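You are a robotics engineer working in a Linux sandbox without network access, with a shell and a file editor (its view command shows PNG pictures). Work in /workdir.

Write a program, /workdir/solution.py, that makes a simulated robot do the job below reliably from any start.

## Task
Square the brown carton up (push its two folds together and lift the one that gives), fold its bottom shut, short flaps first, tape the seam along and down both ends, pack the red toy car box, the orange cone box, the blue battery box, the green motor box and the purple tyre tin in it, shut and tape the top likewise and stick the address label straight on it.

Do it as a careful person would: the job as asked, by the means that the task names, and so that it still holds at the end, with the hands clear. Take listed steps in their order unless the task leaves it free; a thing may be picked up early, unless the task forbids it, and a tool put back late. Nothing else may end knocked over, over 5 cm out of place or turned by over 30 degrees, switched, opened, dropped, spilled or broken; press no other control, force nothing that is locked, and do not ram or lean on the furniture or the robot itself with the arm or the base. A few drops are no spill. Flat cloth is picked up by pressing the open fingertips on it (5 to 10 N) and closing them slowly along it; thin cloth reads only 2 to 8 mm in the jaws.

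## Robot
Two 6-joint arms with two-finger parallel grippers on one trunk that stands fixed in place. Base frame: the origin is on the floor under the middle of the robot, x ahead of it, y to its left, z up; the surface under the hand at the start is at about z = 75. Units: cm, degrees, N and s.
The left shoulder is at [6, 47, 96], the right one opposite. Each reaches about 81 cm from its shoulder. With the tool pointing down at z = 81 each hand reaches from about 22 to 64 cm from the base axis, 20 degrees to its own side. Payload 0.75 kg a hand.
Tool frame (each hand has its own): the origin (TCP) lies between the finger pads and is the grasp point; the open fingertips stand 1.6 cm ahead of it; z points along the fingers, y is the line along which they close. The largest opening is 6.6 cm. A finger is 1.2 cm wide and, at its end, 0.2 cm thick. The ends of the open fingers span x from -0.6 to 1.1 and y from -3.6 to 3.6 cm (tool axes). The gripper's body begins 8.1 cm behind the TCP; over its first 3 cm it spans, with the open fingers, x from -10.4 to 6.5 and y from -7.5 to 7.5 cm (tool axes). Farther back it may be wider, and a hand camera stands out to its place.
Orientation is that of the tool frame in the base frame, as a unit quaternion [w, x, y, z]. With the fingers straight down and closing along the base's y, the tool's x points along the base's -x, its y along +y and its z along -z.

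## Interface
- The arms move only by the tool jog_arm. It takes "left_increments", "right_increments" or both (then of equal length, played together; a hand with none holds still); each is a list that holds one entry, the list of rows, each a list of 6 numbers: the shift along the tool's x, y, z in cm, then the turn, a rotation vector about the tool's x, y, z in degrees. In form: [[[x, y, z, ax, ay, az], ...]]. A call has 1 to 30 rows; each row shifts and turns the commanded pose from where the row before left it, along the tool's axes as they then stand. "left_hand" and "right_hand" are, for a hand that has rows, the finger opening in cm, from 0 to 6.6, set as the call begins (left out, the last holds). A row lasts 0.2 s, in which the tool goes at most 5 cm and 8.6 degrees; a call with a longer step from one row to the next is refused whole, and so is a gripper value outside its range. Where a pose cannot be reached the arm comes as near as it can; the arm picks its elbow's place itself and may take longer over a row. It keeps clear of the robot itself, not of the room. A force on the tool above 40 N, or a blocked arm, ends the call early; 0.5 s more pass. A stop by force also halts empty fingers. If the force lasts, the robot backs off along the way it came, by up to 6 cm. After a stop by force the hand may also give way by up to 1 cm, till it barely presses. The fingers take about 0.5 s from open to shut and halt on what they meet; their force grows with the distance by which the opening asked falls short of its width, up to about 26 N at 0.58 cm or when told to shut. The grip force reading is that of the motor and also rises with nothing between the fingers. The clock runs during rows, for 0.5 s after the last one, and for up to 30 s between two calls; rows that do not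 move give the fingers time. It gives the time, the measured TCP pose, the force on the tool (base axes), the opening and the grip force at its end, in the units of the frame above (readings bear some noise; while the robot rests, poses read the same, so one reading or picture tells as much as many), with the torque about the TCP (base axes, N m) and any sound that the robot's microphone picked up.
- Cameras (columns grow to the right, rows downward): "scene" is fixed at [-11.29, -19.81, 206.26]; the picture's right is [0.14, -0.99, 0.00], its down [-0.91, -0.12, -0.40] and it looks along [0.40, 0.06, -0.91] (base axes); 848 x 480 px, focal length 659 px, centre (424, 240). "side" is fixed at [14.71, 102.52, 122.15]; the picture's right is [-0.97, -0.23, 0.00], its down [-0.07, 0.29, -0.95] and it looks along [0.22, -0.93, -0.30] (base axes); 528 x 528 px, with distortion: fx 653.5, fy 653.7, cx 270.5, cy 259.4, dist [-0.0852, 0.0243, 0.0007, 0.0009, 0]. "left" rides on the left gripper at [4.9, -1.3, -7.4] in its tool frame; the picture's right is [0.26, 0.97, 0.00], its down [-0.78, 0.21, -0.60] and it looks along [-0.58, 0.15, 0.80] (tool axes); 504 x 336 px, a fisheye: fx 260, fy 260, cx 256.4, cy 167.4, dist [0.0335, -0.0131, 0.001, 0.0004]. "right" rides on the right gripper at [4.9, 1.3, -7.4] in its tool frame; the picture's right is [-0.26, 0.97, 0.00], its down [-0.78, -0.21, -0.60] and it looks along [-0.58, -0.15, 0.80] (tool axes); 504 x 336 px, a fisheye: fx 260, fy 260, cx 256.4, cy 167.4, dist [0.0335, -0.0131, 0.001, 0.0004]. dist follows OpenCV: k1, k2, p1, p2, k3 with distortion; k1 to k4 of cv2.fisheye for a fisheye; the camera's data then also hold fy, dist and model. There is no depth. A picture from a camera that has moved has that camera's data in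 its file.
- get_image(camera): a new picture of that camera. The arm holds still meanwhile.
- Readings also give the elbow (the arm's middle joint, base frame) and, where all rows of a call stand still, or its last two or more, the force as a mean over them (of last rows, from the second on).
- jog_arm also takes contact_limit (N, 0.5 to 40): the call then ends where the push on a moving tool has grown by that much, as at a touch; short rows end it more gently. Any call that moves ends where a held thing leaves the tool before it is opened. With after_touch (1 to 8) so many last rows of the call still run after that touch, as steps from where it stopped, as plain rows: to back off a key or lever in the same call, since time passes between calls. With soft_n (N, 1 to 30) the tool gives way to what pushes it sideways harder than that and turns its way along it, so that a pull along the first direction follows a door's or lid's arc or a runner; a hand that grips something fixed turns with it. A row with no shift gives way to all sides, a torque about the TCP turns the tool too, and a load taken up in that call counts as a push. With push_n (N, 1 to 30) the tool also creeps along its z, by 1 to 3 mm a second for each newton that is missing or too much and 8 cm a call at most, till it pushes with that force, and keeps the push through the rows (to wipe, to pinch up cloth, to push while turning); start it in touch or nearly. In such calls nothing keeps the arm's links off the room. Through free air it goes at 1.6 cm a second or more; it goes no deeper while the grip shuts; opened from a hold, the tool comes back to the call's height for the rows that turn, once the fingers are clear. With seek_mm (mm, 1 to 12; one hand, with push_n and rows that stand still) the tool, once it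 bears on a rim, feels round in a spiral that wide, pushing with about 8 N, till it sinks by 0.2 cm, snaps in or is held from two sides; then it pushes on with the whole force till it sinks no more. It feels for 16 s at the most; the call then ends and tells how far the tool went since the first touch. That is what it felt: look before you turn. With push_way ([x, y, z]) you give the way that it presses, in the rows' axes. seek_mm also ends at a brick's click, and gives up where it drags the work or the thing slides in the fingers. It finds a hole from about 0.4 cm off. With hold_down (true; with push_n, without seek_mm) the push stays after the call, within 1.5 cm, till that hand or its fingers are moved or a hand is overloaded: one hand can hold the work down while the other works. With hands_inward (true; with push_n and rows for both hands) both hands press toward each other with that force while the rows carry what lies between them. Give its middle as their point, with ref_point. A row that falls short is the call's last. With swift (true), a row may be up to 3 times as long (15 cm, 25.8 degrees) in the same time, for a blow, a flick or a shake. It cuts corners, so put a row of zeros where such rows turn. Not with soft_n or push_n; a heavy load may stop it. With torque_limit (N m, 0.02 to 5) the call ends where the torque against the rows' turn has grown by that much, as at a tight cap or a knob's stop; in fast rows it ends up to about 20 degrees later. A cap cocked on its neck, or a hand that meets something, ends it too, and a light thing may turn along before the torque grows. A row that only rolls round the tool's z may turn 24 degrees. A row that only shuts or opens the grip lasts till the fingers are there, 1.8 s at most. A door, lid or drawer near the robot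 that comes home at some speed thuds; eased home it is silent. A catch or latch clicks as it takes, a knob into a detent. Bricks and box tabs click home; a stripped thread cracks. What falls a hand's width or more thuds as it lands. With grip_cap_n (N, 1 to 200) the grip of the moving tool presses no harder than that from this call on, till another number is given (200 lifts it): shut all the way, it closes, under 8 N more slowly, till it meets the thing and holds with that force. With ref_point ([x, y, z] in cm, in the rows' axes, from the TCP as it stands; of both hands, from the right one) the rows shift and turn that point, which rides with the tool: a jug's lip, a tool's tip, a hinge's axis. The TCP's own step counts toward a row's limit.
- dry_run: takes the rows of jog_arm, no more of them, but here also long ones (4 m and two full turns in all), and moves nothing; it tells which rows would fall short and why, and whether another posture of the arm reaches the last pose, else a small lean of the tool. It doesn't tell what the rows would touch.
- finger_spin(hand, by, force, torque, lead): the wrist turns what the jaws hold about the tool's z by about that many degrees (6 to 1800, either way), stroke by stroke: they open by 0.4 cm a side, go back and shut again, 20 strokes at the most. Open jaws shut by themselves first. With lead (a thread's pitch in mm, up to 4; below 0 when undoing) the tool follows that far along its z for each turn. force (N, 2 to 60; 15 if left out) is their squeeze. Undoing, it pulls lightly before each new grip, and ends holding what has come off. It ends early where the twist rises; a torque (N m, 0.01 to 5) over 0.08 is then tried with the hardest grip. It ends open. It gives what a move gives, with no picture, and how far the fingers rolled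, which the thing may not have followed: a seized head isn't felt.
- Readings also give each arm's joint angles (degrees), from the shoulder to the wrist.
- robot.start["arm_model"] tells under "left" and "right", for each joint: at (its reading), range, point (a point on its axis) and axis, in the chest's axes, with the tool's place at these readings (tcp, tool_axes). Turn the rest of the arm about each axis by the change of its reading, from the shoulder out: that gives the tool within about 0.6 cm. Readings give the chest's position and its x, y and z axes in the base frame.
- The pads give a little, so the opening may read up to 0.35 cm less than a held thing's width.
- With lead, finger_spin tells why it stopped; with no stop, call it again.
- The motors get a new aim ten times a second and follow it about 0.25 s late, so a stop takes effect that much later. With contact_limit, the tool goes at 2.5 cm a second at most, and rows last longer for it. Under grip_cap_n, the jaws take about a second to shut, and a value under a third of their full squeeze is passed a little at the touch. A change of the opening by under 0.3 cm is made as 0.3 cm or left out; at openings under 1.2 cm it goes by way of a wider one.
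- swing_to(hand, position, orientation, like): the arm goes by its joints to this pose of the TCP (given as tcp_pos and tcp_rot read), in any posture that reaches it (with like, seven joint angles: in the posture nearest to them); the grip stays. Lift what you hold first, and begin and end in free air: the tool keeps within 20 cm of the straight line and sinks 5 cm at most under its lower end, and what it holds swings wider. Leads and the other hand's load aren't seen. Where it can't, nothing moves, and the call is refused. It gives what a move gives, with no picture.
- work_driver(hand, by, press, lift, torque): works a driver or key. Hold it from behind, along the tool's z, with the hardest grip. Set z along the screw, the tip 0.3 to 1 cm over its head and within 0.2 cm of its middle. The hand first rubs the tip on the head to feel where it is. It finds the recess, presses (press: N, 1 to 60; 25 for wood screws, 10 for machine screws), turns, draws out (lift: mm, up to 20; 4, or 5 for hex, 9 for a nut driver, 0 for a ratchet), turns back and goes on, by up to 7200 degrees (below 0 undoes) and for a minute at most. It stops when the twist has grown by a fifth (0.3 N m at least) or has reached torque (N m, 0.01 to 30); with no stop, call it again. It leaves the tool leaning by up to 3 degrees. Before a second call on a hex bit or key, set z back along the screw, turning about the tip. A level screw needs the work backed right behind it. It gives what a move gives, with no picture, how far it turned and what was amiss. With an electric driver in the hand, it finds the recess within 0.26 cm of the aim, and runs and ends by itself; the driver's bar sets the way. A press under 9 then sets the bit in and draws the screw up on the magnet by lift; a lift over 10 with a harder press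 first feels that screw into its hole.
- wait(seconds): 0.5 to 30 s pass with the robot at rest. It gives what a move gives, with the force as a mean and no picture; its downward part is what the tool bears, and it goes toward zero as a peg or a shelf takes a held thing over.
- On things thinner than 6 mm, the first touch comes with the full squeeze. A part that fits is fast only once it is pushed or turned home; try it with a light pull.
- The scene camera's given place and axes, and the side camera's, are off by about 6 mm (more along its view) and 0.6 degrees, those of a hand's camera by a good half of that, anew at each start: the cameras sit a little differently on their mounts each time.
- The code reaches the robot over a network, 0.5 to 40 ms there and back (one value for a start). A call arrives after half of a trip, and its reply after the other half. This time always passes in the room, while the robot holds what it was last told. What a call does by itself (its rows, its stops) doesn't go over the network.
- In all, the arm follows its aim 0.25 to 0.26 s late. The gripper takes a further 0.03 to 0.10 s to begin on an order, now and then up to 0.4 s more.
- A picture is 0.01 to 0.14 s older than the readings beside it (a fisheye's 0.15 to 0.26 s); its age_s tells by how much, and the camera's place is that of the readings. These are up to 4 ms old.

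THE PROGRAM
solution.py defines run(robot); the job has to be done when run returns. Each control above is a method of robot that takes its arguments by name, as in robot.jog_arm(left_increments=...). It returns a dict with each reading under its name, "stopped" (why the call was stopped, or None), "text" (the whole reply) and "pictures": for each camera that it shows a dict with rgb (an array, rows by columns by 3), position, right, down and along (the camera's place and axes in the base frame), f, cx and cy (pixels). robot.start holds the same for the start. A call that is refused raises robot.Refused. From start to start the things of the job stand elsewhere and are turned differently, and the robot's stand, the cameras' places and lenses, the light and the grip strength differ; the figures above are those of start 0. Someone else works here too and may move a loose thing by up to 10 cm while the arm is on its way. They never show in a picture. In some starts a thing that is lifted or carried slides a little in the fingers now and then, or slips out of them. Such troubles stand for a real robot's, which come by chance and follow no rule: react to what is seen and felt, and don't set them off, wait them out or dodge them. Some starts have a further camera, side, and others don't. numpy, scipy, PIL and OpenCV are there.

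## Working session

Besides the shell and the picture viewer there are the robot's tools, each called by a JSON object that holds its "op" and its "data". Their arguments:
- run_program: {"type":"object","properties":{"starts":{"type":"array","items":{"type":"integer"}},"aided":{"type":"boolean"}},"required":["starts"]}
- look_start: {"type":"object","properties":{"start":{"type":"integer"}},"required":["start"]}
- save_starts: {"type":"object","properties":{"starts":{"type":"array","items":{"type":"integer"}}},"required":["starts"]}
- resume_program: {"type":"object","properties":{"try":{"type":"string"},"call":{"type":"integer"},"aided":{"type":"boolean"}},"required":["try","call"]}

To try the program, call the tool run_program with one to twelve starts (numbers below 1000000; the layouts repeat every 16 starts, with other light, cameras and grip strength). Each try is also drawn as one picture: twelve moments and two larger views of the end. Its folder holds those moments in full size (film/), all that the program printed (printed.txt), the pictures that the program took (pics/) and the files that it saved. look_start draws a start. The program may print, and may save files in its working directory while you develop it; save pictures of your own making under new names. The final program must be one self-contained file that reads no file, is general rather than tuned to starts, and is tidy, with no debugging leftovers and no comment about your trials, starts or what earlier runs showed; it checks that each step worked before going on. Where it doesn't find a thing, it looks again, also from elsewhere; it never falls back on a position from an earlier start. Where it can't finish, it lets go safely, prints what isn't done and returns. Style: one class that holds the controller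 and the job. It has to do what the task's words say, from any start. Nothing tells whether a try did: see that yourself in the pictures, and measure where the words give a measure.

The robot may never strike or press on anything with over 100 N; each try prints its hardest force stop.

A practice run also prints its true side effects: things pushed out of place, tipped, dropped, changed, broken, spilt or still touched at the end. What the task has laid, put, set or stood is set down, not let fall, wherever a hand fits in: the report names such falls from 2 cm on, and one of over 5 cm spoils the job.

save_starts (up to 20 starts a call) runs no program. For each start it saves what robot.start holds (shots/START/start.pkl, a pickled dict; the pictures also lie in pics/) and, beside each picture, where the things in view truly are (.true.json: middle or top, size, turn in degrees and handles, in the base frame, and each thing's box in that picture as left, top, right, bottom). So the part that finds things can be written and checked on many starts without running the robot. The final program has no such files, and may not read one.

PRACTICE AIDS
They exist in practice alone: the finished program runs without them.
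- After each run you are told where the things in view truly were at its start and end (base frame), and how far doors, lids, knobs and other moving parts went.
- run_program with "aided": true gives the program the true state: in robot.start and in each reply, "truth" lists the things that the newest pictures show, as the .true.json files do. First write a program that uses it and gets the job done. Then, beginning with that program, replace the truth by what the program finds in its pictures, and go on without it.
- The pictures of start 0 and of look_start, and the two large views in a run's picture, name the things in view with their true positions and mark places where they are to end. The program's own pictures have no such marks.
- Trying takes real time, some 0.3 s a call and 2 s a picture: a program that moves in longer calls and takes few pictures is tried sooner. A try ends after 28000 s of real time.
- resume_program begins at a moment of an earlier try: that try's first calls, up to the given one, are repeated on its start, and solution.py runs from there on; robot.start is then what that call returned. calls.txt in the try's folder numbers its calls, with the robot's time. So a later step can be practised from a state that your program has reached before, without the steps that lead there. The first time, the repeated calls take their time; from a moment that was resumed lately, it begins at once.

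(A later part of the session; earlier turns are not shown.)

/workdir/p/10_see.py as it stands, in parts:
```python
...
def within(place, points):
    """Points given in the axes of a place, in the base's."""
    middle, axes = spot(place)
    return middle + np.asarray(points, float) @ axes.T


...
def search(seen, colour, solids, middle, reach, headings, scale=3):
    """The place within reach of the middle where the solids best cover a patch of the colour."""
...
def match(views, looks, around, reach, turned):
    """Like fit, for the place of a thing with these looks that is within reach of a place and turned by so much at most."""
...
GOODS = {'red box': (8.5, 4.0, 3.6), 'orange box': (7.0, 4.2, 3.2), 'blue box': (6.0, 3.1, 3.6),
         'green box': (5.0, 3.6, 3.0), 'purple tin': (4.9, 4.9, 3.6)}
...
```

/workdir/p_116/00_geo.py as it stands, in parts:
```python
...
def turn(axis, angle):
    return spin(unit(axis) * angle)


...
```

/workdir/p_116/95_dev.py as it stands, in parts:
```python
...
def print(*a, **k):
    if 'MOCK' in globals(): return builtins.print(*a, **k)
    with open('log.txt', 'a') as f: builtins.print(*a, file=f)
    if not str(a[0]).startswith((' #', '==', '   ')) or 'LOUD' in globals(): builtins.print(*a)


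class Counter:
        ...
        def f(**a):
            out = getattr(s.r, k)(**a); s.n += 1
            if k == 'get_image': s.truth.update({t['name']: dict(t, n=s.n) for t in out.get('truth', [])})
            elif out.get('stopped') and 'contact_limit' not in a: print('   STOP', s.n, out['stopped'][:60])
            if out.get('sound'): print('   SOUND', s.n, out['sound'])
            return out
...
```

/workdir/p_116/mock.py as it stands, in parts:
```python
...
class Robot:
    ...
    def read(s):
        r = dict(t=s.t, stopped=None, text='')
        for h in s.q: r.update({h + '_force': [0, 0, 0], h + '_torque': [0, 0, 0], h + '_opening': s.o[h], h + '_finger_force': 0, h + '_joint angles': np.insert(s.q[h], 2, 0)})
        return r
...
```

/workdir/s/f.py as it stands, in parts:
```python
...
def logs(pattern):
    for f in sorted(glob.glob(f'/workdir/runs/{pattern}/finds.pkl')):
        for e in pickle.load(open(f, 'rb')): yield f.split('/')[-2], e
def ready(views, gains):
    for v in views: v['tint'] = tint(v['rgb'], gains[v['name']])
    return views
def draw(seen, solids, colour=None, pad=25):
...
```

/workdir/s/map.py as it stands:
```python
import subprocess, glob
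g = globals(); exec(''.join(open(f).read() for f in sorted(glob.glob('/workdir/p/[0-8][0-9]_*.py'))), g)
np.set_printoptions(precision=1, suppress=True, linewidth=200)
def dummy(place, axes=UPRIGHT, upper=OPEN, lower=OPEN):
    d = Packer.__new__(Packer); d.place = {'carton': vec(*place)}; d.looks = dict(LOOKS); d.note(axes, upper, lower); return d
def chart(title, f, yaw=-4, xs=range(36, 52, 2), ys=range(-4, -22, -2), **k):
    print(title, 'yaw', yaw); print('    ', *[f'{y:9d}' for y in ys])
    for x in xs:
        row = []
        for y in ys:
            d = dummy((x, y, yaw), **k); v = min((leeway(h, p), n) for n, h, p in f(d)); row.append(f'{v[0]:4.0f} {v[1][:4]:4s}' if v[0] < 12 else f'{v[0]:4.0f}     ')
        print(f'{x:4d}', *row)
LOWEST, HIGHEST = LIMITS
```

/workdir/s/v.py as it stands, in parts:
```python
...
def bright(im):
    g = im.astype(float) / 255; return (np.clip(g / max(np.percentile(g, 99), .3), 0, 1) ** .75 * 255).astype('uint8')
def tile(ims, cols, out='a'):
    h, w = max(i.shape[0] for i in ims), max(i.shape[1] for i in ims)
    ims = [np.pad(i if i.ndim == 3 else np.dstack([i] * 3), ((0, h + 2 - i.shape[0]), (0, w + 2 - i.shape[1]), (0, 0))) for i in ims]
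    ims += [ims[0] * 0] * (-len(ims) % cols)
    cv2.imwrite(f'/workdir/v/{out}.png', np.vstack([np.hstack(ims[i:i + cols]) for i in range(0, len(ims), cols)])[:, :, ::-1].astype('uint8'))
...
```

```bash
cd /workdir; cat s/g10.py; for s in 3 5 7 8 10 11 13 14; do echo "== $s"; grep -E '^ #[0-9]+ tape|While|== (4|12)' runs/116_start$s/log.txt | awk '/tape [-0-9]/{printf "%s:%s ", $1,$3; next}{printf "[%s] ", substr($0,1,22)} END{print ""}'; done
```

```text
exec(open('/workdir/s/f.py').read())
import sys
rows=[]
for run in sorted(glob.glob(f'/workdir/runs/{sys.argv[1]}')):
    es=[e for r,e in logs(run.split('/')[-1]) if e[0]=='tape']
    for i in range(0,len(es),3):
        ims=[bright(e[1]) for e in es[i:i+3]]
        im=np.zeros((150,372,3),'uint8'); x=0
        for k in ims: im[:k.shape[0],x:x+k.shape[1]]=k[:,:372-x]; x+=k.shape[1]+3
        rows.append(cv2.putText(im,run[-10:],(3,12),0,.4,(0,255,255)))
tile(rows,4)
== 3
#222:0.73 #226:0.43 #229:0.99 [== 4 taping its bottom] #716:0.72 #720:0.49 #724:-0.01 #766:0.73 #770:0.48 #774:-0.01 #816:0.72 #820:0.48 #824:0.92 [== 12 taping its top #] 
== 5
#221:0.77 #225:0.62 #228:-0.01 #270:0.77 #274:0.61 #277:-0.01 #319:0.77 #323:0.61 #326:-0.01 [While taping its botto] #350:0.77 #354:0.63 #357:-0.0 #399:0.78 #403:0.63 #406:-0.0 #448:0.78 #452:0.6 #455:-0.01 #497:0.77 #501:0.6 #504:-0.0 [While taping its botto] #528:0.77 #532:0.64 #535:-0.01 #577:0.76 #581:0.61 #584:-0.0 #626:0.72 #630:0.63 #633:-0.0 #675:0.8 #679:0.62 #682:-0.01 [While taping its botto] #706:0.8 #710:0.61 #713:-0.01 [While taping its botto] 
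== 7
#223:0.69 #227:0.44 #230:-0.0 #272:0.7 #276:0.41 #279:-0.0 #321:0.69 #325:0.44 #328:-0.0 [While taping its botto] #352:0.69 #356:0.41 #359:0.0 #401:0.66 #405:0.42 #408:-0.01 #450:0.65 #454:0.49 #457:-0.01 #499:0.64 #504:0.33 #507:-0.01 [While taping its botto] #531:0.65 #536:0.34 #539:-0.01 #581:0.65 #585:0.51 #588:0.96 [== 4 taping its bottom] [While packing the red ] [While taping its top: ] [While taping its top: ] [While taping its top: ] [While taping its top: ] 
== 8
#223:0.66 #227:0.47 #230:-0.01 #272:0.67 #276:0.47 #279:-0.01 #321:0.69 #325:0.48 #328:-0.01 [While taping its botto] #352:0.69 #356:0.46 #359:-0.01 #401:0.68 #405:0.48 #408:-0.01 #450:0.66 #454:0.47 #457:-0.01 #499:0.65 #503:0.46 #506:-0.01 [While taping its botto] #530:0.65 #534:0.47 #537:-0.02 #579:0.65 #583:0.47 #586:0.96 [== 4 taping its bottom] [While packing the blue] #1092:0.65 #1096:0.49 #1100:-0.04 #1142:0.67 #1146:0.49 #1150:-0.03 #1192:0.67 #1196:0.5 #1200:-0.04 [While taping its top: ] #1223:0.64 #1227:0.5 #1231:-0.04 #1273:0.67 #1277:0.49 #1281:-0.04 #1323:0.65 #1327:0.49 #1331:-0.04 #1373:0.63 #1377:0.5 #1381:-0.04 [While taping its top: ] #1405:0.64 #1409:0.49 #1413:-0.03 #1455:0.64 #1459:0.49 #1463:-0.04 #1505:0.62 #1509:0.48 #1513:-0.03 #1555:0.64 #1559:0.49 #1563:-0.04 [While taping its top: ] #1587:0.64 #1591:0.48 #1595:-0.04 #1637:0.64 #1641:0.49 #1645:-0.04 #1687:0.61 #1691:0.52 #1695:-0.03 #1737:0.64 #1741:0.5 #1745:-0.03 [While taping its top: ] 
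== 10
#220:0.72 #225:0.74 #228:-0.01 #270:0.71 #275:0.72 #278:-0.0 #320:0.71 #325:0.73 #328:1.03 [== 4 taping its bottom] [While folding its top ] #867:0.72 #871:0.74 #875:0.0 #917:0.71 #921:0.72 #925:-0.01 #967:0.71 #971:0.75 #975:0.01 [While taping its top: ] #999:0.72 #1003:0.74 #1007:0.0 #1049:0.72 #1053:0.72 #1057:-0.0 #1099:0.72 #1103:0.74 #1107:0.0 #1149:0.72 #1153:0.77 #1157:0.01 [While taping its top: ] #1181:0.71 #1185:0.75 #1189:0.01 #1231:0.71 #1235:0.71 #1239:0.0 #1281:0.72 #1285:0.76 #1289:0.01 #1331:0.71 #1335:0.73 #1339:0.01 [While taping its top: ] #1363:0.72 #1367:0.76 #1371:0.01 #1413:0.72 #1417:0.77 #1421:0.89 [== 12 taping its top #] 
== 11
#214:0.64 #218:0.42 #221:-0.02 #263:0.64 #267:0.41 #270:1.02 [== 4 taping its bottom] [While packing the red ] [While packing the red ] [While packing the oran] [While folding its top ] #860:0.55 #865:-0.01 #869:-0.23 #922:0.56 #927:-0.0 #931:-0.03 #984:0.56 #989:-0.02 #993:-0.27 [While taping its top: ] #1017:0.56 #1022:-0.01 #1026:0.02 #1079:0.57 #1084:-0.0 #1088:-0.11 #1141:0.56 #1146:0.0 #1150:-0.45 #1203:0.57 #1208:0.83 #1212:-0.4 [While taping its top: ] #1236:0.56 #1241:0.76 #1245:-0.31 #1287:0.57 #1292:0.8 #1296:-0.36 #1338:0.58 #1343:0.79 #1347:-0.47 #1389:0.57 #1394:0.79 #1398:-0.54 [While taping its top: ] #1422:0.57 #1427:0.78 #1431:-0.52 #1473:0.56 #1478:0.79 #1482:-0.45 #1524:0.56 #1529:0.76 #1533:-0.53 #1575:0.57 #1580:0.78 #1584:-0.56 [While taping its top: ] 
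== 13
#221:0.76 #225:0.44 #228:-0.01 [While taping its botto] #262:0.76 #266:0.45 #269:-0.01 #311:0.76 #315:0.44 #318:-0.01 #360:0.77 #364:0.43 #367:-0.01 #409:0.76 #413:0.45 #416:-0.01 [While taping its botto] #440:0.76 #444:0.46 #447:-0.01 #489:0.77 #493:0.43 #496:-0.01 #538:0.76 #542:0.47 #545:-0.0 #587:0.77 #591:0.46 #594:-0.01 [While taping its botto] #618:0.76 #622:0.46 #625:-0.02 #667:0.77 #671:0.47 #674:-0.01 #716:0.75 #720:0.48 #723:-0.0 #765:0.76 #769:0.48 #772:-0.01 [While taping its botto] 
== 14
#223:0.72 #227:0.41 #230:0.98 [== 4 taping its bottom] #713:0.71 #717:0.36 #720:0.69 [== 12 taping its top #] 
```

```bash
cd /workdir && cat > s/g16.py <<'E'
exec(open('/workdir/s/f.py').read())
import sys
ims=[]
for spec in sys.argv[1:]:
    run,idx=spec.split(':')
    es=[e for r,e in logs(run) if e[0]=='tape']
    for i in eval('['+idx+']'):
        im=cv2.resize(bright(es[3*i+2][1]),None,fx=1.6,fy=1.6)
        ims.append(cv2.putText(im,run[9:]+':'+str(i),(3,12),0,.45,(0,255,255)))
tile(ims,10)
E
python s/g16.py 116_start3:0,1,2,3 116_start5:0,1,2,6 116_start7:0,1,6,8 116_start8:0,1,2,8,9,20 116_start10:0,1,2,3,15 116_start11:0,1,2,5,9 116_start13:0,8; cat s/w; s/w 116_start5 near 8; s/w 116_start14 near
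```

```text
#!/bin/bash
# w RUN far|near [n]: wall rolling lines
[ $2 = far ] && re='roller\[ ?1[2-5]\.[0-9] +[-0-9.]+ +(-[1-9]|-?0\.[0-4])' || re='lean \[ ?[5-9][0-9]\.'
grep -E 'pressed|rolled' runs/$1/log.txt | grep -E "$re" | sed -E 's/ [a-z][a-z]=[-0-9]*//g; s/ t90//; s/ l\[[^]]*\]//; s/ off\[.*//; s/  +/ /g; s/\[ /[/g; s/ \]/]/g; s/pressed \[[^]]*\]/P/; s/rolled/r/; s/^runs.[0-9]*_start//; s/.log.txt//; s/, [-0-9.]+\] /] /; s/roller//; s/lean //; s/swing //' | head -${3:-40} | cut -c1-200
 #201 P [-7.4 6.6 -5.6] 0.72 2.18 r[-0.4 0.3 -0.1] C[42.3, -4.0] 171.0 [-12.5 1.7 -0.8] [74.7 -1.3] 38.6
 #203 r [-6.2 1.7 -1.1] 0.89 2.18 r[-0.4 0.4 0.1] C[42.3, -4.0] 171.0 [-12.4 2. -4.4] [75.3 -0.6] 38.9
 #250 P [-6.4 7.5 -6.9] 0.46 2.21 r[0.3 0.2 -0.1] C[42.3, -4.0] 171.0 [-12.5 1.9 -1.6] [71.4 -3.6] 37.2
 #252 r [-5. 1.9 -0.9] 0.85 2.21 r[0.4 0.2 0.1] C[42.3, -4.0] 171.0 [-12.5 1.3 -5.3] [71. -5.3] 35.2
 #299 P [-6.1 7.7 -6.] 0.43 2.21 r[0.5 -0.1 -0.] C[42.3, -4.0] 171.0 [-12.5 -0.2 -1.5] [71.2 -4.4] 37.0
 #301 r [-4.7 0.3 -0.4] 0.8 2.24 r[0.7 0. 0.1] C[42.3, -4.0] 171.0 [-12.4 -0.6 -5.5] [70.3 -5.6] 35.4
 #379 P [-5.9 7.4 -6.6] 0.46 2.21 r[0.3 -0.1 -0.2] C[42.3, -4.0] 171.0 [-12.5 0.9 -1.6] [71.4 -3.9] 37.2
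 #381 r [-4.4 2.7 0.5] 0.77 2.24 r[0.6 -0.1 -0.] C[42.3, -4.0] 171.0 [-12.4 0.3 -5.4] [70.8 -5.7] 35.0
 #203 P [-5.4 3.7 -4.8] 0.54 2.18 r[-0.9 0.6 0.3] C[42.3, -4.6] 170.0 [-12.7 1.6 0.6] [77.1 0.6] 39.0
 #205 r [-6.3 2.3 0.4] 0.82 2.18 r[-0.8 0.3 -0.1] C[42.3, -4.6] 170.0 [-12.9 0.7 -4.1] [75.3 -1.8] 37.7
 #693 P [-7.7 5.2 -6.7] 0.54 2.18 r[-0.7 0.7 -0.] C[42.5, -7.0] -24.0 [-13. 2. 0.5] [77. 1.8] 40.5
 #695 r [-6.2 -0.7 -0.1] 0.53 2.18 r[-0.6 0.2 0.3] C[42.5, -7.0] -24.0 [-12.9 0.7 -3.4] [76.5 -1.5] 38.1
```

View /workdir/v/a.png

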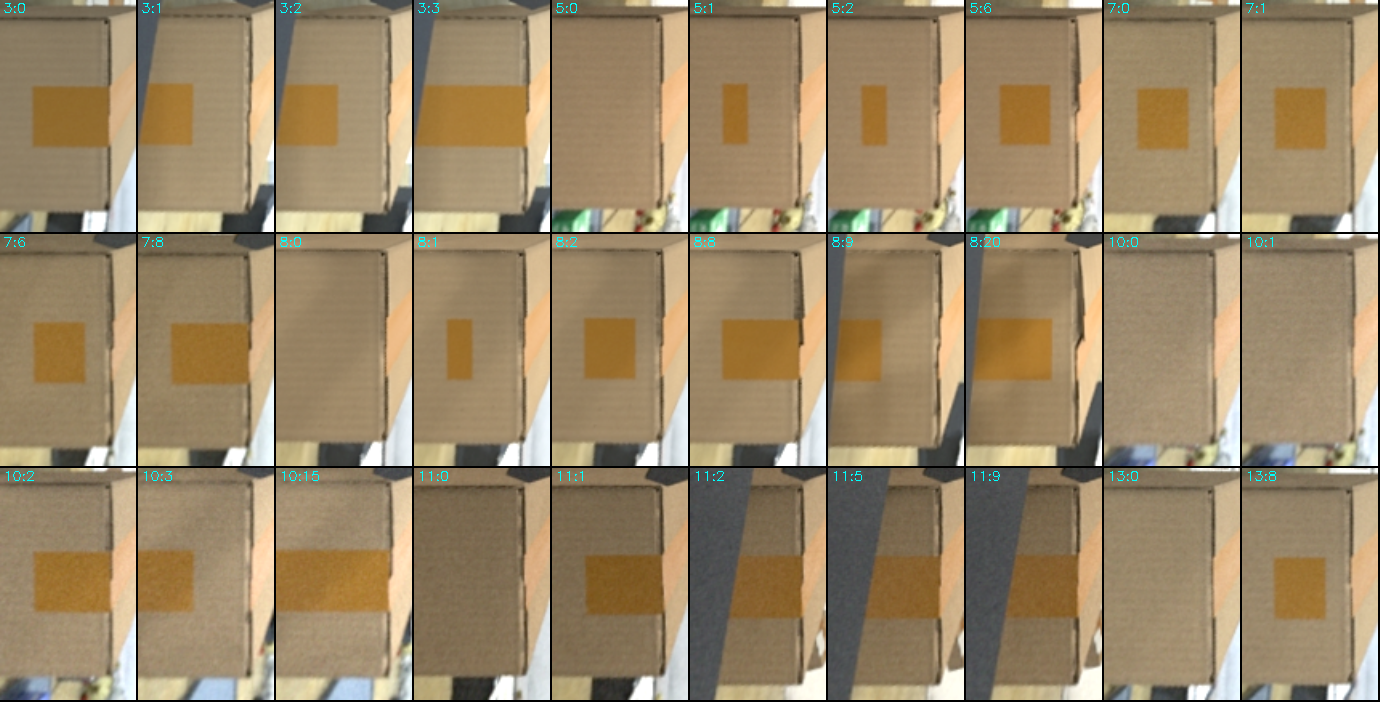

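```bash
cd /workdir && diff <(sed -n '/def tape_near_wall/,/def tape(/p' p_110/40_tape.py) <(sed -n '/def tape_near_wall/,/def tape(/p' p/40_tape.py); cat > s/g17.py <<'E'
exec(open('/workdir/s/f.py').read())
import sys,re
def cells(im):
    c=im.astype(float)+2; r=np.log(c[...,0]/c[...,2]); n=im.shape[1]
    base=np.median(np.r_[r[22:40,20:60],r[-40:-22,20:60]])
    return ''.join('#' if np.median(r[62:82,int(n/2+(h+2.65)*8)-3:int(n/2+(h+2.65)*8)+4])-base>.2 else '.' for h in (-.6,-2.5,-4.4))
num=r'[-0-9.]+'
for pat in sys.argv[1:]:
  for run in sorted(glob.glob(f'/workdir/runs/{pat}')):
    try: es=[e for r,e in logs(run.split('/')[-1]) if e[0]=='tape']
    except Exception: continue
    k=0; cur=[]; before='...'; out=[]
    for l in open(run+'/log.txt'):
        if l.startswith('== 4'): before='...'; out.append('--')
        m=re.search(r'(pressed|rolled).*roller\[([^]]*)\] lean \[([^]]*)\] swing (\S+)',l)
        if m and float(m[3].split()[0])>50:
            v=[x.split() for x in re.findall(r'\[([^],]*)\]',l)]; f=v[1] if m[1]=='pressed' else v[0]
            cur.append(f"{' '.join(f)} |{' '.join(m[2].split())}| {' '.join(m[3].split())}")
        if re.match(r' #\d+ tape [-0-9]',l):
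            k+=1
            if k%3==0:
                now=cells(es[k-1][1])
                if cur and before!='###' and (len(out)<int(os.environ.get('M',3)) or out[-1]=='--' or now!=before): out.append(f"{before}>{now} "+'  ;  '.join(cur))
                before=now; cur=[]
    for o in out:
        if o!='--': print(run[14:].replace('_start',':'),o)
E
sed -i '1a import os' s/g17.py; python s/g17.py '111_*' '116_*'
```

```text
6c6
<         def pose(out, high, across=aside):
---
>         def pose(out, high, across=aside + 0.4):
12,13c12,13
<         self.move(right=[pose(2.5, 3), pose(2.5, 0.8)], step=1.5)
<         self.roll([pose(0, 0.8), pose(0, -3.9)], X, 6.5, 5)
---
>         self.move(right=[pose(2.5, 3), pose(2.5, -0.3)], step=1.5)
>         self.roll([pose(0, -0.3), pose(0, -4.3)], X, 4, 3)
111:0 ...>... -2.6 6.3 -3.4 |-6.2 -0.8 2.4| 78.2 -4.4  ;  -1.8 2.6 3.9 |-3.1 -0.7 2.2| 85.1 -4.9
111:0 ...>... -2.2 7.2 -1.7 |-7.8 1.3 2.3| 78.1 -2.8  ;  -2. 2.9 4.5 |-5.1 0.1 2.3| 82.6 -7.2
111:0 ...>... -8.1 7.7 -5.9 |-12.2 -2.2 -0.5| 68.7 -7.1  ;  -5.5 1.8 -0.6 |-12.3 -2.4 -5.9| 66.1 -7.7
111:0 ...>##. -7.4 6.7 -5.5 |-12.3 -0.9 -0.3| 70. -6.4  ;  -6.5 1.8 -1.2 |-12.2 -1. -5.7| 67.6 -7.
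111:0 ##.>### -9. 7.1 -4.6 |-12.2 -0.9 -0.4| 70. -6.5  ;  -6.4 2.3 -0.5 |-12.1 -1. -5.7| 68. -7.1
111:1 ...>### -9.5 3.2 -3.8 |-12.6 -0.2 0.9| 75.2 -2.  ;  -10.1 3.1 0.1 |-12.6 -0.7 -4.2| 74.3 -3.4
111:1 ...>### -8.8 5. -6.8 |-12.5 -0.7 0.5| 74.4 -3.2  ;  -10. 1.5 -0.1 |-12.6 -0.6 -3.9| 74.4 -3.2
111:2 ...>... -3.7 7.6 -4.9 |-6.7 -0.3 2.2| 78.7 -2.8  ;  -1.2 2.3 4.8 |-3.7 -0.3 2.3| 85.9 -4.1
111:2 ...>### -9.3 4.3 -3.9 |-12.7 1.6 1.| 75.4 0.4  ;  -9.7 1.9 -0.4 |-12.8 0.3 -4.3| 73.8 -3.4
111:2 ...>### -8. 5.1 -6.9 |-12.8 0.1 -2.1| 67.2 -3.5  ;  -8.6 -1.7 10.7 |-12.9 -0.6 -5.| 67. -6.8
111:4 ...>... -9.4 7.4 -6.1 |-12.5 -1.2 -0.4| 71.4 -5.8  ;  -7.5 1.5 0.8 |-12.5 -1.3 -5.8| 68.3 -6.3
111:4 ...>### -7.5 7.3 -6.8 |-12.5 -1.1 -1.1| 70.2 -5.8  ;  -8.3 1.2 0.9 |-12.6 -1.2 -5.9| 68.4 -6.3
111:4 ...>### -9. 6.5 -8.5 |-12.5 -1.1 -0.9| 70.3 -5.3  ;  -6.4 0.5 0.1 |-12.6 -1.2 -5.8| 68.5 -5.9
111:6 ...>... -8.6 9.1 -5.8 |-12.8 5.4 -3.9| 59. 13.8  ;  -7.9 1.8 -0.1 |-12.6 5.1 -8.3| 59.7 12.7
111:6 ...>... -6.7 9.2 -5.4 |-12.6 -1.8 -2.7| 63.7 -9.3  ;  -6.3 2.5 -0.8 |-13. -3.1 -8.| 59.1 -13.2
111:6 ...>### -9. 6.9 -6.5 |-12.7 -0.2 -0.1| 73.5 -1.1  ;  -8.8 4.3 -0.4 |-12.7 -0.4 -4.8| 73.5 -1.6
116:10 ...>... -7.9 5. -6.5 |-12.8 1.9 -1.| 74.1 -1.2  ;  -7.2 2.4 -0.7 |-12.8 1.9 -4.7| 74.6 -1.8
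116:10 ...>... -7.3 6.5 -6. |-12.8 1.9 -1.3| 72.5 -3.9  ;  -5.5 1.8 -0.9 |-12.6 1.7 -5.| 73. -4.4
116:10 ...>### -6.3 6.6 -6.4 |-12.8 0.5 -1.3| 72.7 -3.3  ;  -5.8 1.2 -1.4 |-12.7 0.3 -5.3| 72.5 -3.9
116:10 ...>..# -5.7 2.4 -7.6 |-12.7 2. -0.8| 74.7 -1.1  ;  -5.5 -3.5 0.4 |-12.8 1.6 -4.2| 75.2 -1.9
116:10 ..#>.## -6.4 4.8 -8.7 |-12.8 0.9 -1.2| 72.8 -2.3  ;  -5.1 -1.1 -0.8 |-12.7 0.8 -4.7| 72.7 -3.
116:10 .##>### -5.7 5.5 -7.9 |-12.8 1.1 -1.| 73. -4.2  ;  -4.8 -1.3 -0.6 |-12.8 1. -4.7| 72.4 -4.2
116:11 ...>... -7.6 4.4 -6.9 |-12.9 0.8 -0.5| 75.7 -2.6  ;  -8.3 1.9 -0.4 |-12.9 0.8 -4.3| 75.6 -3.2
116:11 ...>### -7. 6.8 -6.7 |-12.9 0.6 -1.3| 71.8 -6.2  ;  -5.1 2.7 -0.4 |-12.9 -0. -5.| 71.1 -8.1
116:11 ...>### -7.3 4. -5.1 |-13. 1.2 0.6| 77.1 -0.8  ;  -5.6 -3.9 6.5 |-13. 0.1 -2.9| 77.1 -4.2
116:13 ...>... -5.7 3.9 -7.6 |-12.5 2.7 -1.5| 72.9 0.6  ;  -6.7 1.6 -0.4 |-12.5 3. -5.1| 73.5 1.2
116:13 ...>.## -6.2 8.3 -6.8 |-12.5 -0.2 -1.2| 71.4 -5.9  ;  -4.2 1.4 0.3 |-12.5 -0.2 -5.1| 70.8 -5.8
116:13 .##>.## -7. 8.5 -5.3 |-12.5 0.6 -1.5| 70.2 -5.9  ;  -5.8 2.1 -0.4 |-12.3 0.4 -5.3| 70. -6.5
116:14 ...>### -5.4 3.7 -4.8 |-12.7 1.6 0.6| 77.1 0.6  ;  -6.3 2.3 0.4 |-12.9 0.7 -4.1| 75.3 -1.8
116:14 ...>### -7.7 5.2 -6.7 |-13. 2. 0.5| 77. 1.8  ;  -6.2 -0.7 -0.1 |-12.9 0.7 -3.4| 76.5 -1.5
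116:3 ...>### -6.1 4.1 -5.8 |-13.1 1.7 0.4| 76.5 0.6  ;  -7.7 2.4 0. |-13.1 1.3 -4.| 75.9 -0.7
116:3 ...>..# -6.7 3. -6.6 |-13.1 1.4 -0.3| 75.3 -0.2  ;  -6.2 -1.5 -0.7 |-13. 1.3 -4.1| 75.9 -0.2
116:3 ..#>### -6.2 5.4 -7.4 |-13.2 -0.9 -1.| 72.4 -4.7  ;  -4.1 -2.5 2.9 |-13.1 -1.2 -4.8| 71.4 -5.5
116:5 ...>... -7.4 6.6 -5.6 |-12.5 1.7 -0.8| 74.7 -1.3  ;  -6.2 1.7 -1.1 |-12.4 2. -4.4| 75.3 -0.6
116:5 ...>..# -6.4 7.5 -6.9 |-12.5 1.9 -1.6| 71.4 -3.6  ;  -5. 1.9 -0.9 |-12.5 1.3 -5.3| 71. -5.3
116:5 ..#>..# -6.1 7.7 -6. |-12.5 -0.2 -1.5| 71.2 -4.4  ;  -4.7 0.3 -0.4 |-12.4 -0.6 -5.5| 70.3 -5.6
116:5 ..#>.## -6. 6.1 -6.1 |-12.5 1.7 -1.5| 71.3 -4.2  ;  -4.6 1.4 -0.9 |-12.4 1.1 -5.3| 70.7 -6.1
116:7 ...>.## -7.3 6.9 -5.6 |-12.7 1.7 -2.1| 70.9 -2.8  ;  -4.8 2.5 -1.2 |-12.7 1.4 -6.2| 70.2 -3.5
116:7 .##>.## -6.5 5.9 -5.9 |-12.8 3.5 -2.| 70.6 -0.5  ;  -6.3 3. -0.3 |-12.6 3.4 -5.7| 71.1 -0.6
116:7 .##>.## -6.8 6. -6.6 |-12.7 0.7 -1.6| 72.1 -3.3  ;  -5.1 2.9 -0.9 |-12.5 0.2 -5.2| 72.3 -4.6
116:7 .##>### -6.5 5.1 -5.3 |-12.6 1.4 -1.5| 72.7 -2.7  ;  -5.4 2.3 -0.5 |-12.6 1.2 -5.4| 72.6 -3.3
116:8 ...>... -9.3 6.8 -6.2 |-13.3 1.8 -1.1| 74.7 0.7  ;  -8.2 2.4 -0.2 |-13.2 1.6 -4.9| 75.3 -0.
116:8 ...>..# -6.6 7.6 -5.3 |-13.3 1.4 -1.8| 71.4 -3.4  ;  -6.8 1.5 -1.9 |-13.3 1. -5.7| 70.4 -5.1
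116:8 ..#>.## -6.8 6.2 -6.5 |-13.4 -0.5 -1.8| 71.3 -4.2  ;  -6.1 0.9 -0.8 |-13.3 -0.8 -5.5| 70.9 -5.5
116:8 .##>### -6.6 7.7 -6.4 |-13.2 0.3 -1.6| 71.2 -4.5  ;  -5.7 1.7 0.4 |-13.3 -0.3 -5.7| 69.5 -6.3
116:8 ...>..# -6.8 4.2 -7.2 |-13.4 1.9 -1.3| 74.1 1.2  ;  -5.9 -1. 8.2 |-13.3 1.4 -3.6| 76.5 -1.2
116:8 ..#>.## -7.2 5.5 -7.9 |-13.5 1.1 -1.5| 72.3 -0.8  ;  -7.4 -3.5 9.6 |-13.5 0.4 -4.| 73.6 -4.3
```

```bash
cd /workdir && s/r 116_start7 'While|== 1[01]|STOP|SOUND' 14 150; n=$(grep -n '== 11' runs/116_start7/log.txt | cut -d: -f1); sed -n "$((n+1)),$((n+22))p" runs/116_start7/log.txt | cut -c1-250 | sed 's/  */ /g'
```

```text
While taping its bottom: some of the tape is missing
While taping its bottom: some of the tape is missing
While packing the red box: the red box is not between the fingers
== 10 packing the purple tin #986 t=1751
== 11 folding its top shut #1047 t=1856
While taping its top: an arm was stopped on its way (None)
While taping its top: the right hand cannot reach [ 60.  -2. 107.]
While taping its top: the right hand cannot reach [ 59.  -1. 109.]
While taping its top: the right hand cannot reach [ 59.  -2. 109.]
 #1050 confirm 0.09 0.3524475 l[ 0.2 -0.1 0.3] r[-0. -0.1 -0. ] 
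 #1051 closed l[0. 0.1 0.1] r[-0.1 -0.2 -0.1] C[43.0, -7.3, 80.2] -23.0 t89 bt=90 ft=88 lb=90 lt=90 lw=89 rt=90 rw=89 
 #1054 held l[-0.1 0. -0.4] r[0. 0.1 0.2] C[43.0, -7.4, 80.4] -23.0 t91 bb=89 bt=90 ft=88 lb=90 lt=90 lw=89 rt=90 
 #1059 found tape gun [ 51.3 -41.2 -10.2] 0.0 
 #1065 lifted 2.21 l[-0.1 0.2 -0.4] r[ 0.1 -0.3 -0.2] C[43.0, -7.3, 80.2] -23.0 t90 bt=90 ft=88 lb=90 lt=90 lw=89 rt=90 roller[ 33.8 -23.5 -3.1] lean [49.4 7.4] swing 40.0 off[ 0.6 -0.3 1.1]
 #1069 found carton [ 40.1 -14.9 -22.4] 0.2 C[43.0, -7.3, 80.2] -23.0 t90 bt=90 ft=88 lb=90 lt=90 lw=89 rt=90
 #1074 pressed [-0.3 0.9 27.8] [-1.2 -0.3 2.6] -0.03 2.18 l[-0.2 0.2 -0.4] r[0.4 0.1 1.2] C[43.0, -7.3, 80.2] -23.0 t90 bt=90 ft=90 lb=90 lt=90 lw=89 rt=90 roller[4.8 2. 2.2] lean [17.4 1.6] swing 38.2 off[ 0.5 -0.7 1. ]
 #1076 rolled [-5.6 -3.1 -2.8] -0.26 2.18 l[-0.2 0.2 -0.4] r[ 0.8 -0.1 0.5] C[43.0, -7.3, 80.2] -23.0 t90 bt=90 ft=88 lb=90 lt=90 lw=89 rt=90 roller[12.1 1.8 1.5] lean [18.6 1.4] swing 38.0 off[ 0.4 -0.6 0.9]
 #1082 pressed [ 4.5 -4.2 23.6] [0.1 0.4 2.7] 0.11 2.18 l[-0. 0.2 -0.5] r[0.3 0.2 0.9] C[44.0, -6.7, 80.2] -28.0 t90 bt=53 fb=90 ft=90 lb=90 lt=90 lw=89 rt=90 roller[6.5 1.9 2.1] lean [-0. 1.5] swing 37.7 off[ 0.4 -0.7 0.9]
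 #1085 rolled [ 6.2 5.3 -0.8] 0.16 2.18 l[-0. 0.2 -0.4] r[0.4 0.2 0.4] C[44.0, -6.7, 80.2] -28.0 t90 bt=41 fb=90 ft=90 lb=90 lt=90 lw=89 rt=90 roller[-11.9 1.9 1.3] lean [0.5 1.6] swing 38.1 off[ 0.3 -0.6 1. ]
 #1091 rolled [15. -0.4 -3.2] -0.74 2.27 l[-0.5 0. -0.4] r[ 0.7 -1. -0.5] C[44.1, -8.3, 80.2] -30.0 t90 bb=90 bt=42 fb=90 ft=90 lt=90 rt=90 roller[13.7 1.7 -1.5] lean [4.5 1.8] swing 39.3 off[0.5 1.5 1.6]
 #1093 rolled [ 1.2 -2.9 -3.4] -0.92 2.37 l[-0.4 0. -0.4] r[ 0.7 -0.8 -0.3] C[44.1, -8.3, 80.2] -30.0 t90 bb=90 bt=42 fb=90 ft=90 lt=90 rt=90 roller[13.6 0.8 -5.8] lean [ 5.1 -1.4] swing 35.8 off[-0.3 2.4 0.6]
 #1095 rolled [ 4.8 -2.3 -8.9] -1.01 2.46 l[-0.5 0.1 -0.5] r[ 0.9 -0.9 -0.9] C[44.1, -8.3, 80.2] -30.0 t90 bb=90 bt=42 fb=90 ft=90 lt=90 rt=90 roller[13.4 0.2 -1.1] lean [ 4.7 -4.3] swing 33.1 off[-0.6 3.1 -0.1]
 #1104 pressed [-0.5 0.4 27.4] [-6.8 7.4 -6.7] 0.65 2.18 l[-0.6 -0. -0.5] r[-0.3 0.5 -0.1] C[44.1, -8.3, 80.2] -30.0 t90 bb=90 bt=-10 fb=90 ft=90 lt=90 rt=90 roller[-12.5 2.5 -1.8] lean [71.7 -0.9] swing 39.2 off[ 0.2 -1. 1.6]
 #1106 rolled [-6.5 2.3 -0.4] 0.52 2.18 l[-0.6 -0. -0.5] r[-0.1 0.6 0.5] C[44.1, -8.3, 80.2] -30.0 t90 bb=90 bt=-10 fb=90 ft=90 lt=90 rt=90 roller[-12.4 2.7 -5.3] lean [71.7 -0.6] swing 39.5 off[ 0.2 -1. 1.7]
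 #1114 laid l[ 0.1 0.2 -0.4] r[-0.2 -0.3 0.2] C[44.1, -8.4, 80.2] -30.0 t90 bt=-16 fb=90 ft=52 lt=88 lw=89 rt=86 rw=89 roller[ 32. -22.9 -6.8] lean [77.7 12.3] swing -0.2 off[-19.2 -3.2 -2.1]
 #1123 guises [ 40.2 -15.5 -29.7 1145. ] [ 40.1 -15.4 -29.9 1293.7] l[-0.1 0. 0.3] r[-0. 0.2 0.1] 
 #1123 found carton [ 40. -15.4 -29.7] 0.1 C[44.1, -8.4, 80.2] -30.0 t90 bt=-16 ft=52 lt=88 lw=89 rt=86
 #1123 square [ 40. -15.4 -30. 90.7] 1293.3137 0.97522235 l[-0.1 0. 0.3] r[-0. 0.2 0.1] 
 #1126 confirm 2.54 26.71698 l[-0.1 -0.1 0.4] r[0.5 0.6 1.8] 
 #1127 closed l[ 0.2 0.3 -0.6] r[-0.7 -0.6 -1.1] C[44.9, -4.9, 80.2] -15.0 t90 bb=90 ft=90 lb=90 lt=92 lw=89 rt=90 
 #1130 held l[ 0.2 0.3 -1.3] r[-0.4 -0.2 -1.7] C[44.9, -4.9, 80.2] -15.0 t90 bb=90 ft=91 lb=90 lt=95 lw=89 rt=92 
```

```bash
cd /workdir && n=$(grep -n '== 5' runs/116_start11/log.txt | cut -d: -f1); sed -n "$((n+1)),$((n+40))p" runs/116_start11/log.txt | cut -c1-130 | sed 's/  */ /g' | grep -vE 'found carton|square|confirm'; sed -n '/^1\?[0-9]* /p' runs/116_start11/calls.txt | sed -n '300,304p' | cut -c1-150
```

```text
 #313 found red box [27.6 29.9 91.1] 0.0 
 #317 found red box [27.2 29.9 90.4] 0.4 
 STOP 320 stopped in row 4 (left hand): the force on the tool passed i
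While packing the red box: an arm was stopped on its way (stopped in row 4 (left hand): the force on the tool passed its limit at 
 #336 found orange box [36.5 30.2 89.2] 1.3 
 #336 found red box [31.7 30. 88.3] 4.5 
 #340 found red box [31.7 30. 88.8] 0.0 
 STOP 343 stopped in row 4 (left hand): the force on the tool passed i
While packing the red box: an arm was stopped on its way (stopped in row 4 (left hand): the force on the tool passed its limit at 
 #359 found orange box [37.8 28.6 87. ] 2.0 
 #359 found red box [32.5 29.7 92.8] 0.9 
 #363 found red box [32. 29.8 92.4] 0.6 
 #367 gripped red box left 90 [32. 29.8 92.4] 3.81 l[-0.1 0.1 -0.1] r[ 0.5 -0.1 -0.1] C[35.0, -11.9, 80.2] 0.0 t89 lw=87 
 #369 relay [ 38. 2.8 210. ] 8.8 l[ 0.1 -0. -0.2] r[ 0.5 -0.2 -0.1] 
 #379 down red box 3.84 -0.11 l[ 0.1 -0.1 0.9] r[ 0.5 -0.2 -0.1] C[35.0, -11.9, 80.2] 0.0 t89 fb=90 lb=90 lw=87 rb=90 rw=87 
 #393 found red box [ 37.9 2.8 208.3] 0.1 
 #397 gripped red box right 61 [ 37.9 2.8 388.3] 3.84 l[ 0.1 0.2 -0. ] r[0.1 0.1 0.1] C[35.0, -11.9, 80.2] 0.0 t89 fb=90 lb=90 
 #411 down red box 3.84 1.96 l[0.1 0.2 0. ] r[0. 0.2 0.8] C[35.1, -12.0, 80.3] 0.0 t90 bb=89 fb=90 ft=1 lb=90 rb=90 rw=87 
 #417 found red box [ 42.3 -15.6 95.7] 1.3 
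== 6 packing the red box #417 t=773
 #419 found orange box [38. 28.6 88.7] 0.3 
 #423 found orange box [37.8 28.7 88.4] 0.3 
 STOP 426 stopped in row 4 (left hand): the force on the tool passed i
While packing the orange box: an arm was stopped on its way (stopped in row 4 (left hand): the force on the tool passed its limit 
 #442 found blue box [44.2 25.2 87.2] 2.5 
 #442 found orange box [38.5 28.2 94.2] 0.8 
 #446 found orange box [38.7 28.1 87.3] 0.2 
 #450 gripped orange box left 61 [ 38.7 28.1 267.2] 4.02 l[ 0.1 -0.1 0.1] r[ 0.1 -0.1 -0.2] C[35.1, -12.0, 80.2] 0.0 t89 lw=87 
 #452 relay [38. -0.3 0. ] 8.9 l[-0. -0. 0.] r[ 0.1 -0.1 -0.2] 
 #460 down orange box 4.02 0.12 l[ 0.1 -0.1 0.7] r[ 0.1 -0.2 -0.2] C[35.1, -12.0, 80.2] 0.0 t89 bb=89 fb=90 lb=90 lw=87 rb=90 rw=
300 598.9 s get_image
301 605.5 s jog_arm
302 606.4 s jog_arm
303 606.4 s get_image
304 608.0 s jog_arm
```

```bash
cd /workdir && cat > s/g18.py <<'E'
exec(open('/workdir/s/f.py').read())
import sys
ims=[]
for run in sorted(glob.glob('/workdir/runs/116_*')):
    out=[]
    for r,e in logs(run.split('/')[-1]):
        if e[0] in GOODS and len(e[3])==2 and e[3][1]['name']=='scene':
            name,place,looks,views,gains,T=e; ready(views,gains)
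            p,_,share=match(views[:1],looks,place,2,10); q,_,_=match(views[1:],looks,place,2,10)
            R=turn(Z,place[2]); d=(p-place)*(1,1,0)@R; ds=(q-place)*(1,1,0)@R
            out.append(f"{name[0]}{views[0]['name'][0]} {d[1]:.1f}/{ds[1]:.1f}")
            if r=='116_start11' and len(ims)<12 or r=='116_start7' and name=='red box' or r=='116_start8' and name=='blue box' and views[0]['name']=='left':
                ims.append(cv2.putText(cv2.resize(draw(views[0],[within(place,s) for s in looks[1]],None,60),None,fx=.7,fy=.7),r[9:]+name,(3,12),0,.45,(0,255,255)))
    print(run[-7:],', '.join(out))
tile(ims,6)
E
python s/g18.py; s/r 116_start7 'red box' 8 120;  s/r 116_start8 'blue box' 8 120
```

```text
start10 rl -0.0/0.1, rr 0.0/0.0, ol -0.2/1.0, ol -0.0/1.0, or 0.0/-0.0, bl 0.0/-0.1, br 0.0/-0.1, gl -0.1/0.1, gr 0.0/0.1, pl -0.0/-0.1, pr -0.1/0.2
start11 rl 0.0/-0.3, rl -0.0/-0.0, rl 0.0/0.0, rr -0.1/0.2, ol 0.0/-0.8, ol -0.2/-0.1, or 0.0/-0.2, bl 0.0/-0.1, br 0.0/-0.3, gl -0.0/1.5, gr 0.0/-1.2, pl 0.0/0.2, pr 0.1/-0.1
start13 
start14 rl 0.0/-0.5, rr 0.0/-0.2, ol 0.0/0.4, or -0.0/0.1, bl 0.1/-0.2, br -0.0/0.1, gl 0.1/-0.2, gr 0.0/1.7, pl 0.3/-0.1, pr 0.0/0.8
_start3 rl 0.4/-0.4, rr -0.0/-0.9, rr 0.0/0.1, ol -0.5/-0.7, or 0.0/-0.7, bl 0.1/-0.3, br -0.0/-0.0, gl 0.0/-0.1, gr 0.0/-0.4, pl 0.0/-1.4, pr -0.1/-0.4
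_start5 
_start7 rl 0.0/-0.5, rr -0.0/0.1, rr -0.0/0.2, rr -0.0/0.1, ol -0.0/-0.1, or 0.0/-0.0, bl -0.0/0.1, br 0.0/-0.1, gl 0.0/-0.7, gr 0.1/-0.1, pl 0.0/0.0, pr -0.0/-0.1
_start8 rl 0.1/-0.4, rr -0.0/-0.1, ol 0.2/-0.8, or -0.0/-0.2, bl 0.1/-0.2, bl 0.0/-0.2, br -0.0/-0.2, gl 0.1/-0.1, gr -0.0/-0.1, pl 0.0/-0.3, pr -0.1/0.1
 #631 found red box [32.7 17.4 -8. ] 0.0 
 #635 found red box [32.7 17.5 -9.1] 0.1 
 #639 gripped red box left 90 [32.6 17.5 -9.1] 3.81 l[-0.   0.2 -0.2] r[-0.3 -0.2  0. ] C[39.0, -11.4, 80.2] 0.0 t88 
 #650 down red box 3.81 -1.2 l[-0.1 -0.   0.7] r[-0.3 -0.2  0. ] C[39.0, -11.4, 80.2] 0.0 t88 
 #664 found red box [ 37.8   2.2 210.3] 0.4 
 #668 gripped red box right 61 [ 37.8   2.2 390.3] 0.0 l[-0.1  0.3  0.2] r[0.2 0.5 0.2] C[39.0, -11.4, 80.2] 0.0 t88 
While packing the red box: the red box is not between the fingers
 #685 found red box [ 46.1  -3.2 212.5] 9.9 
 #752 found blue box [42.9 26.5 89.4] 0.0 
 #756 found blue box [42.7 26.5 88.2] 0.2 
 #760 gripped blue box left 61 [42.7 26.5 88.2] 0.0 l[ 0.1  0.2 -0.2] r[ 0.1  0.  -0. ] C[36.8, -10.3, 80.2] -2.0 t87 
While packing the blue box: the blue box is not between the fingers
 #777 found blue box [35.2 32.1 85.9] 9.4 
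 #781 found blue box [35.  32.  85.6] 0.2 
 #785 gripped blue box left 61 [35.  32.  85.6] 3.0 l[0.1 0.2 0.1] r[-0.  -0.2  0.2] C[36.8, -10.3, 80.2] -2.0 t87 
 #796 down blue box 3.0 -1.2 l[-0.   0.1  0.6] r[-0.  -0.2  0.2] C[36.8, -10.3, 80.2] -2.0 t87 
```

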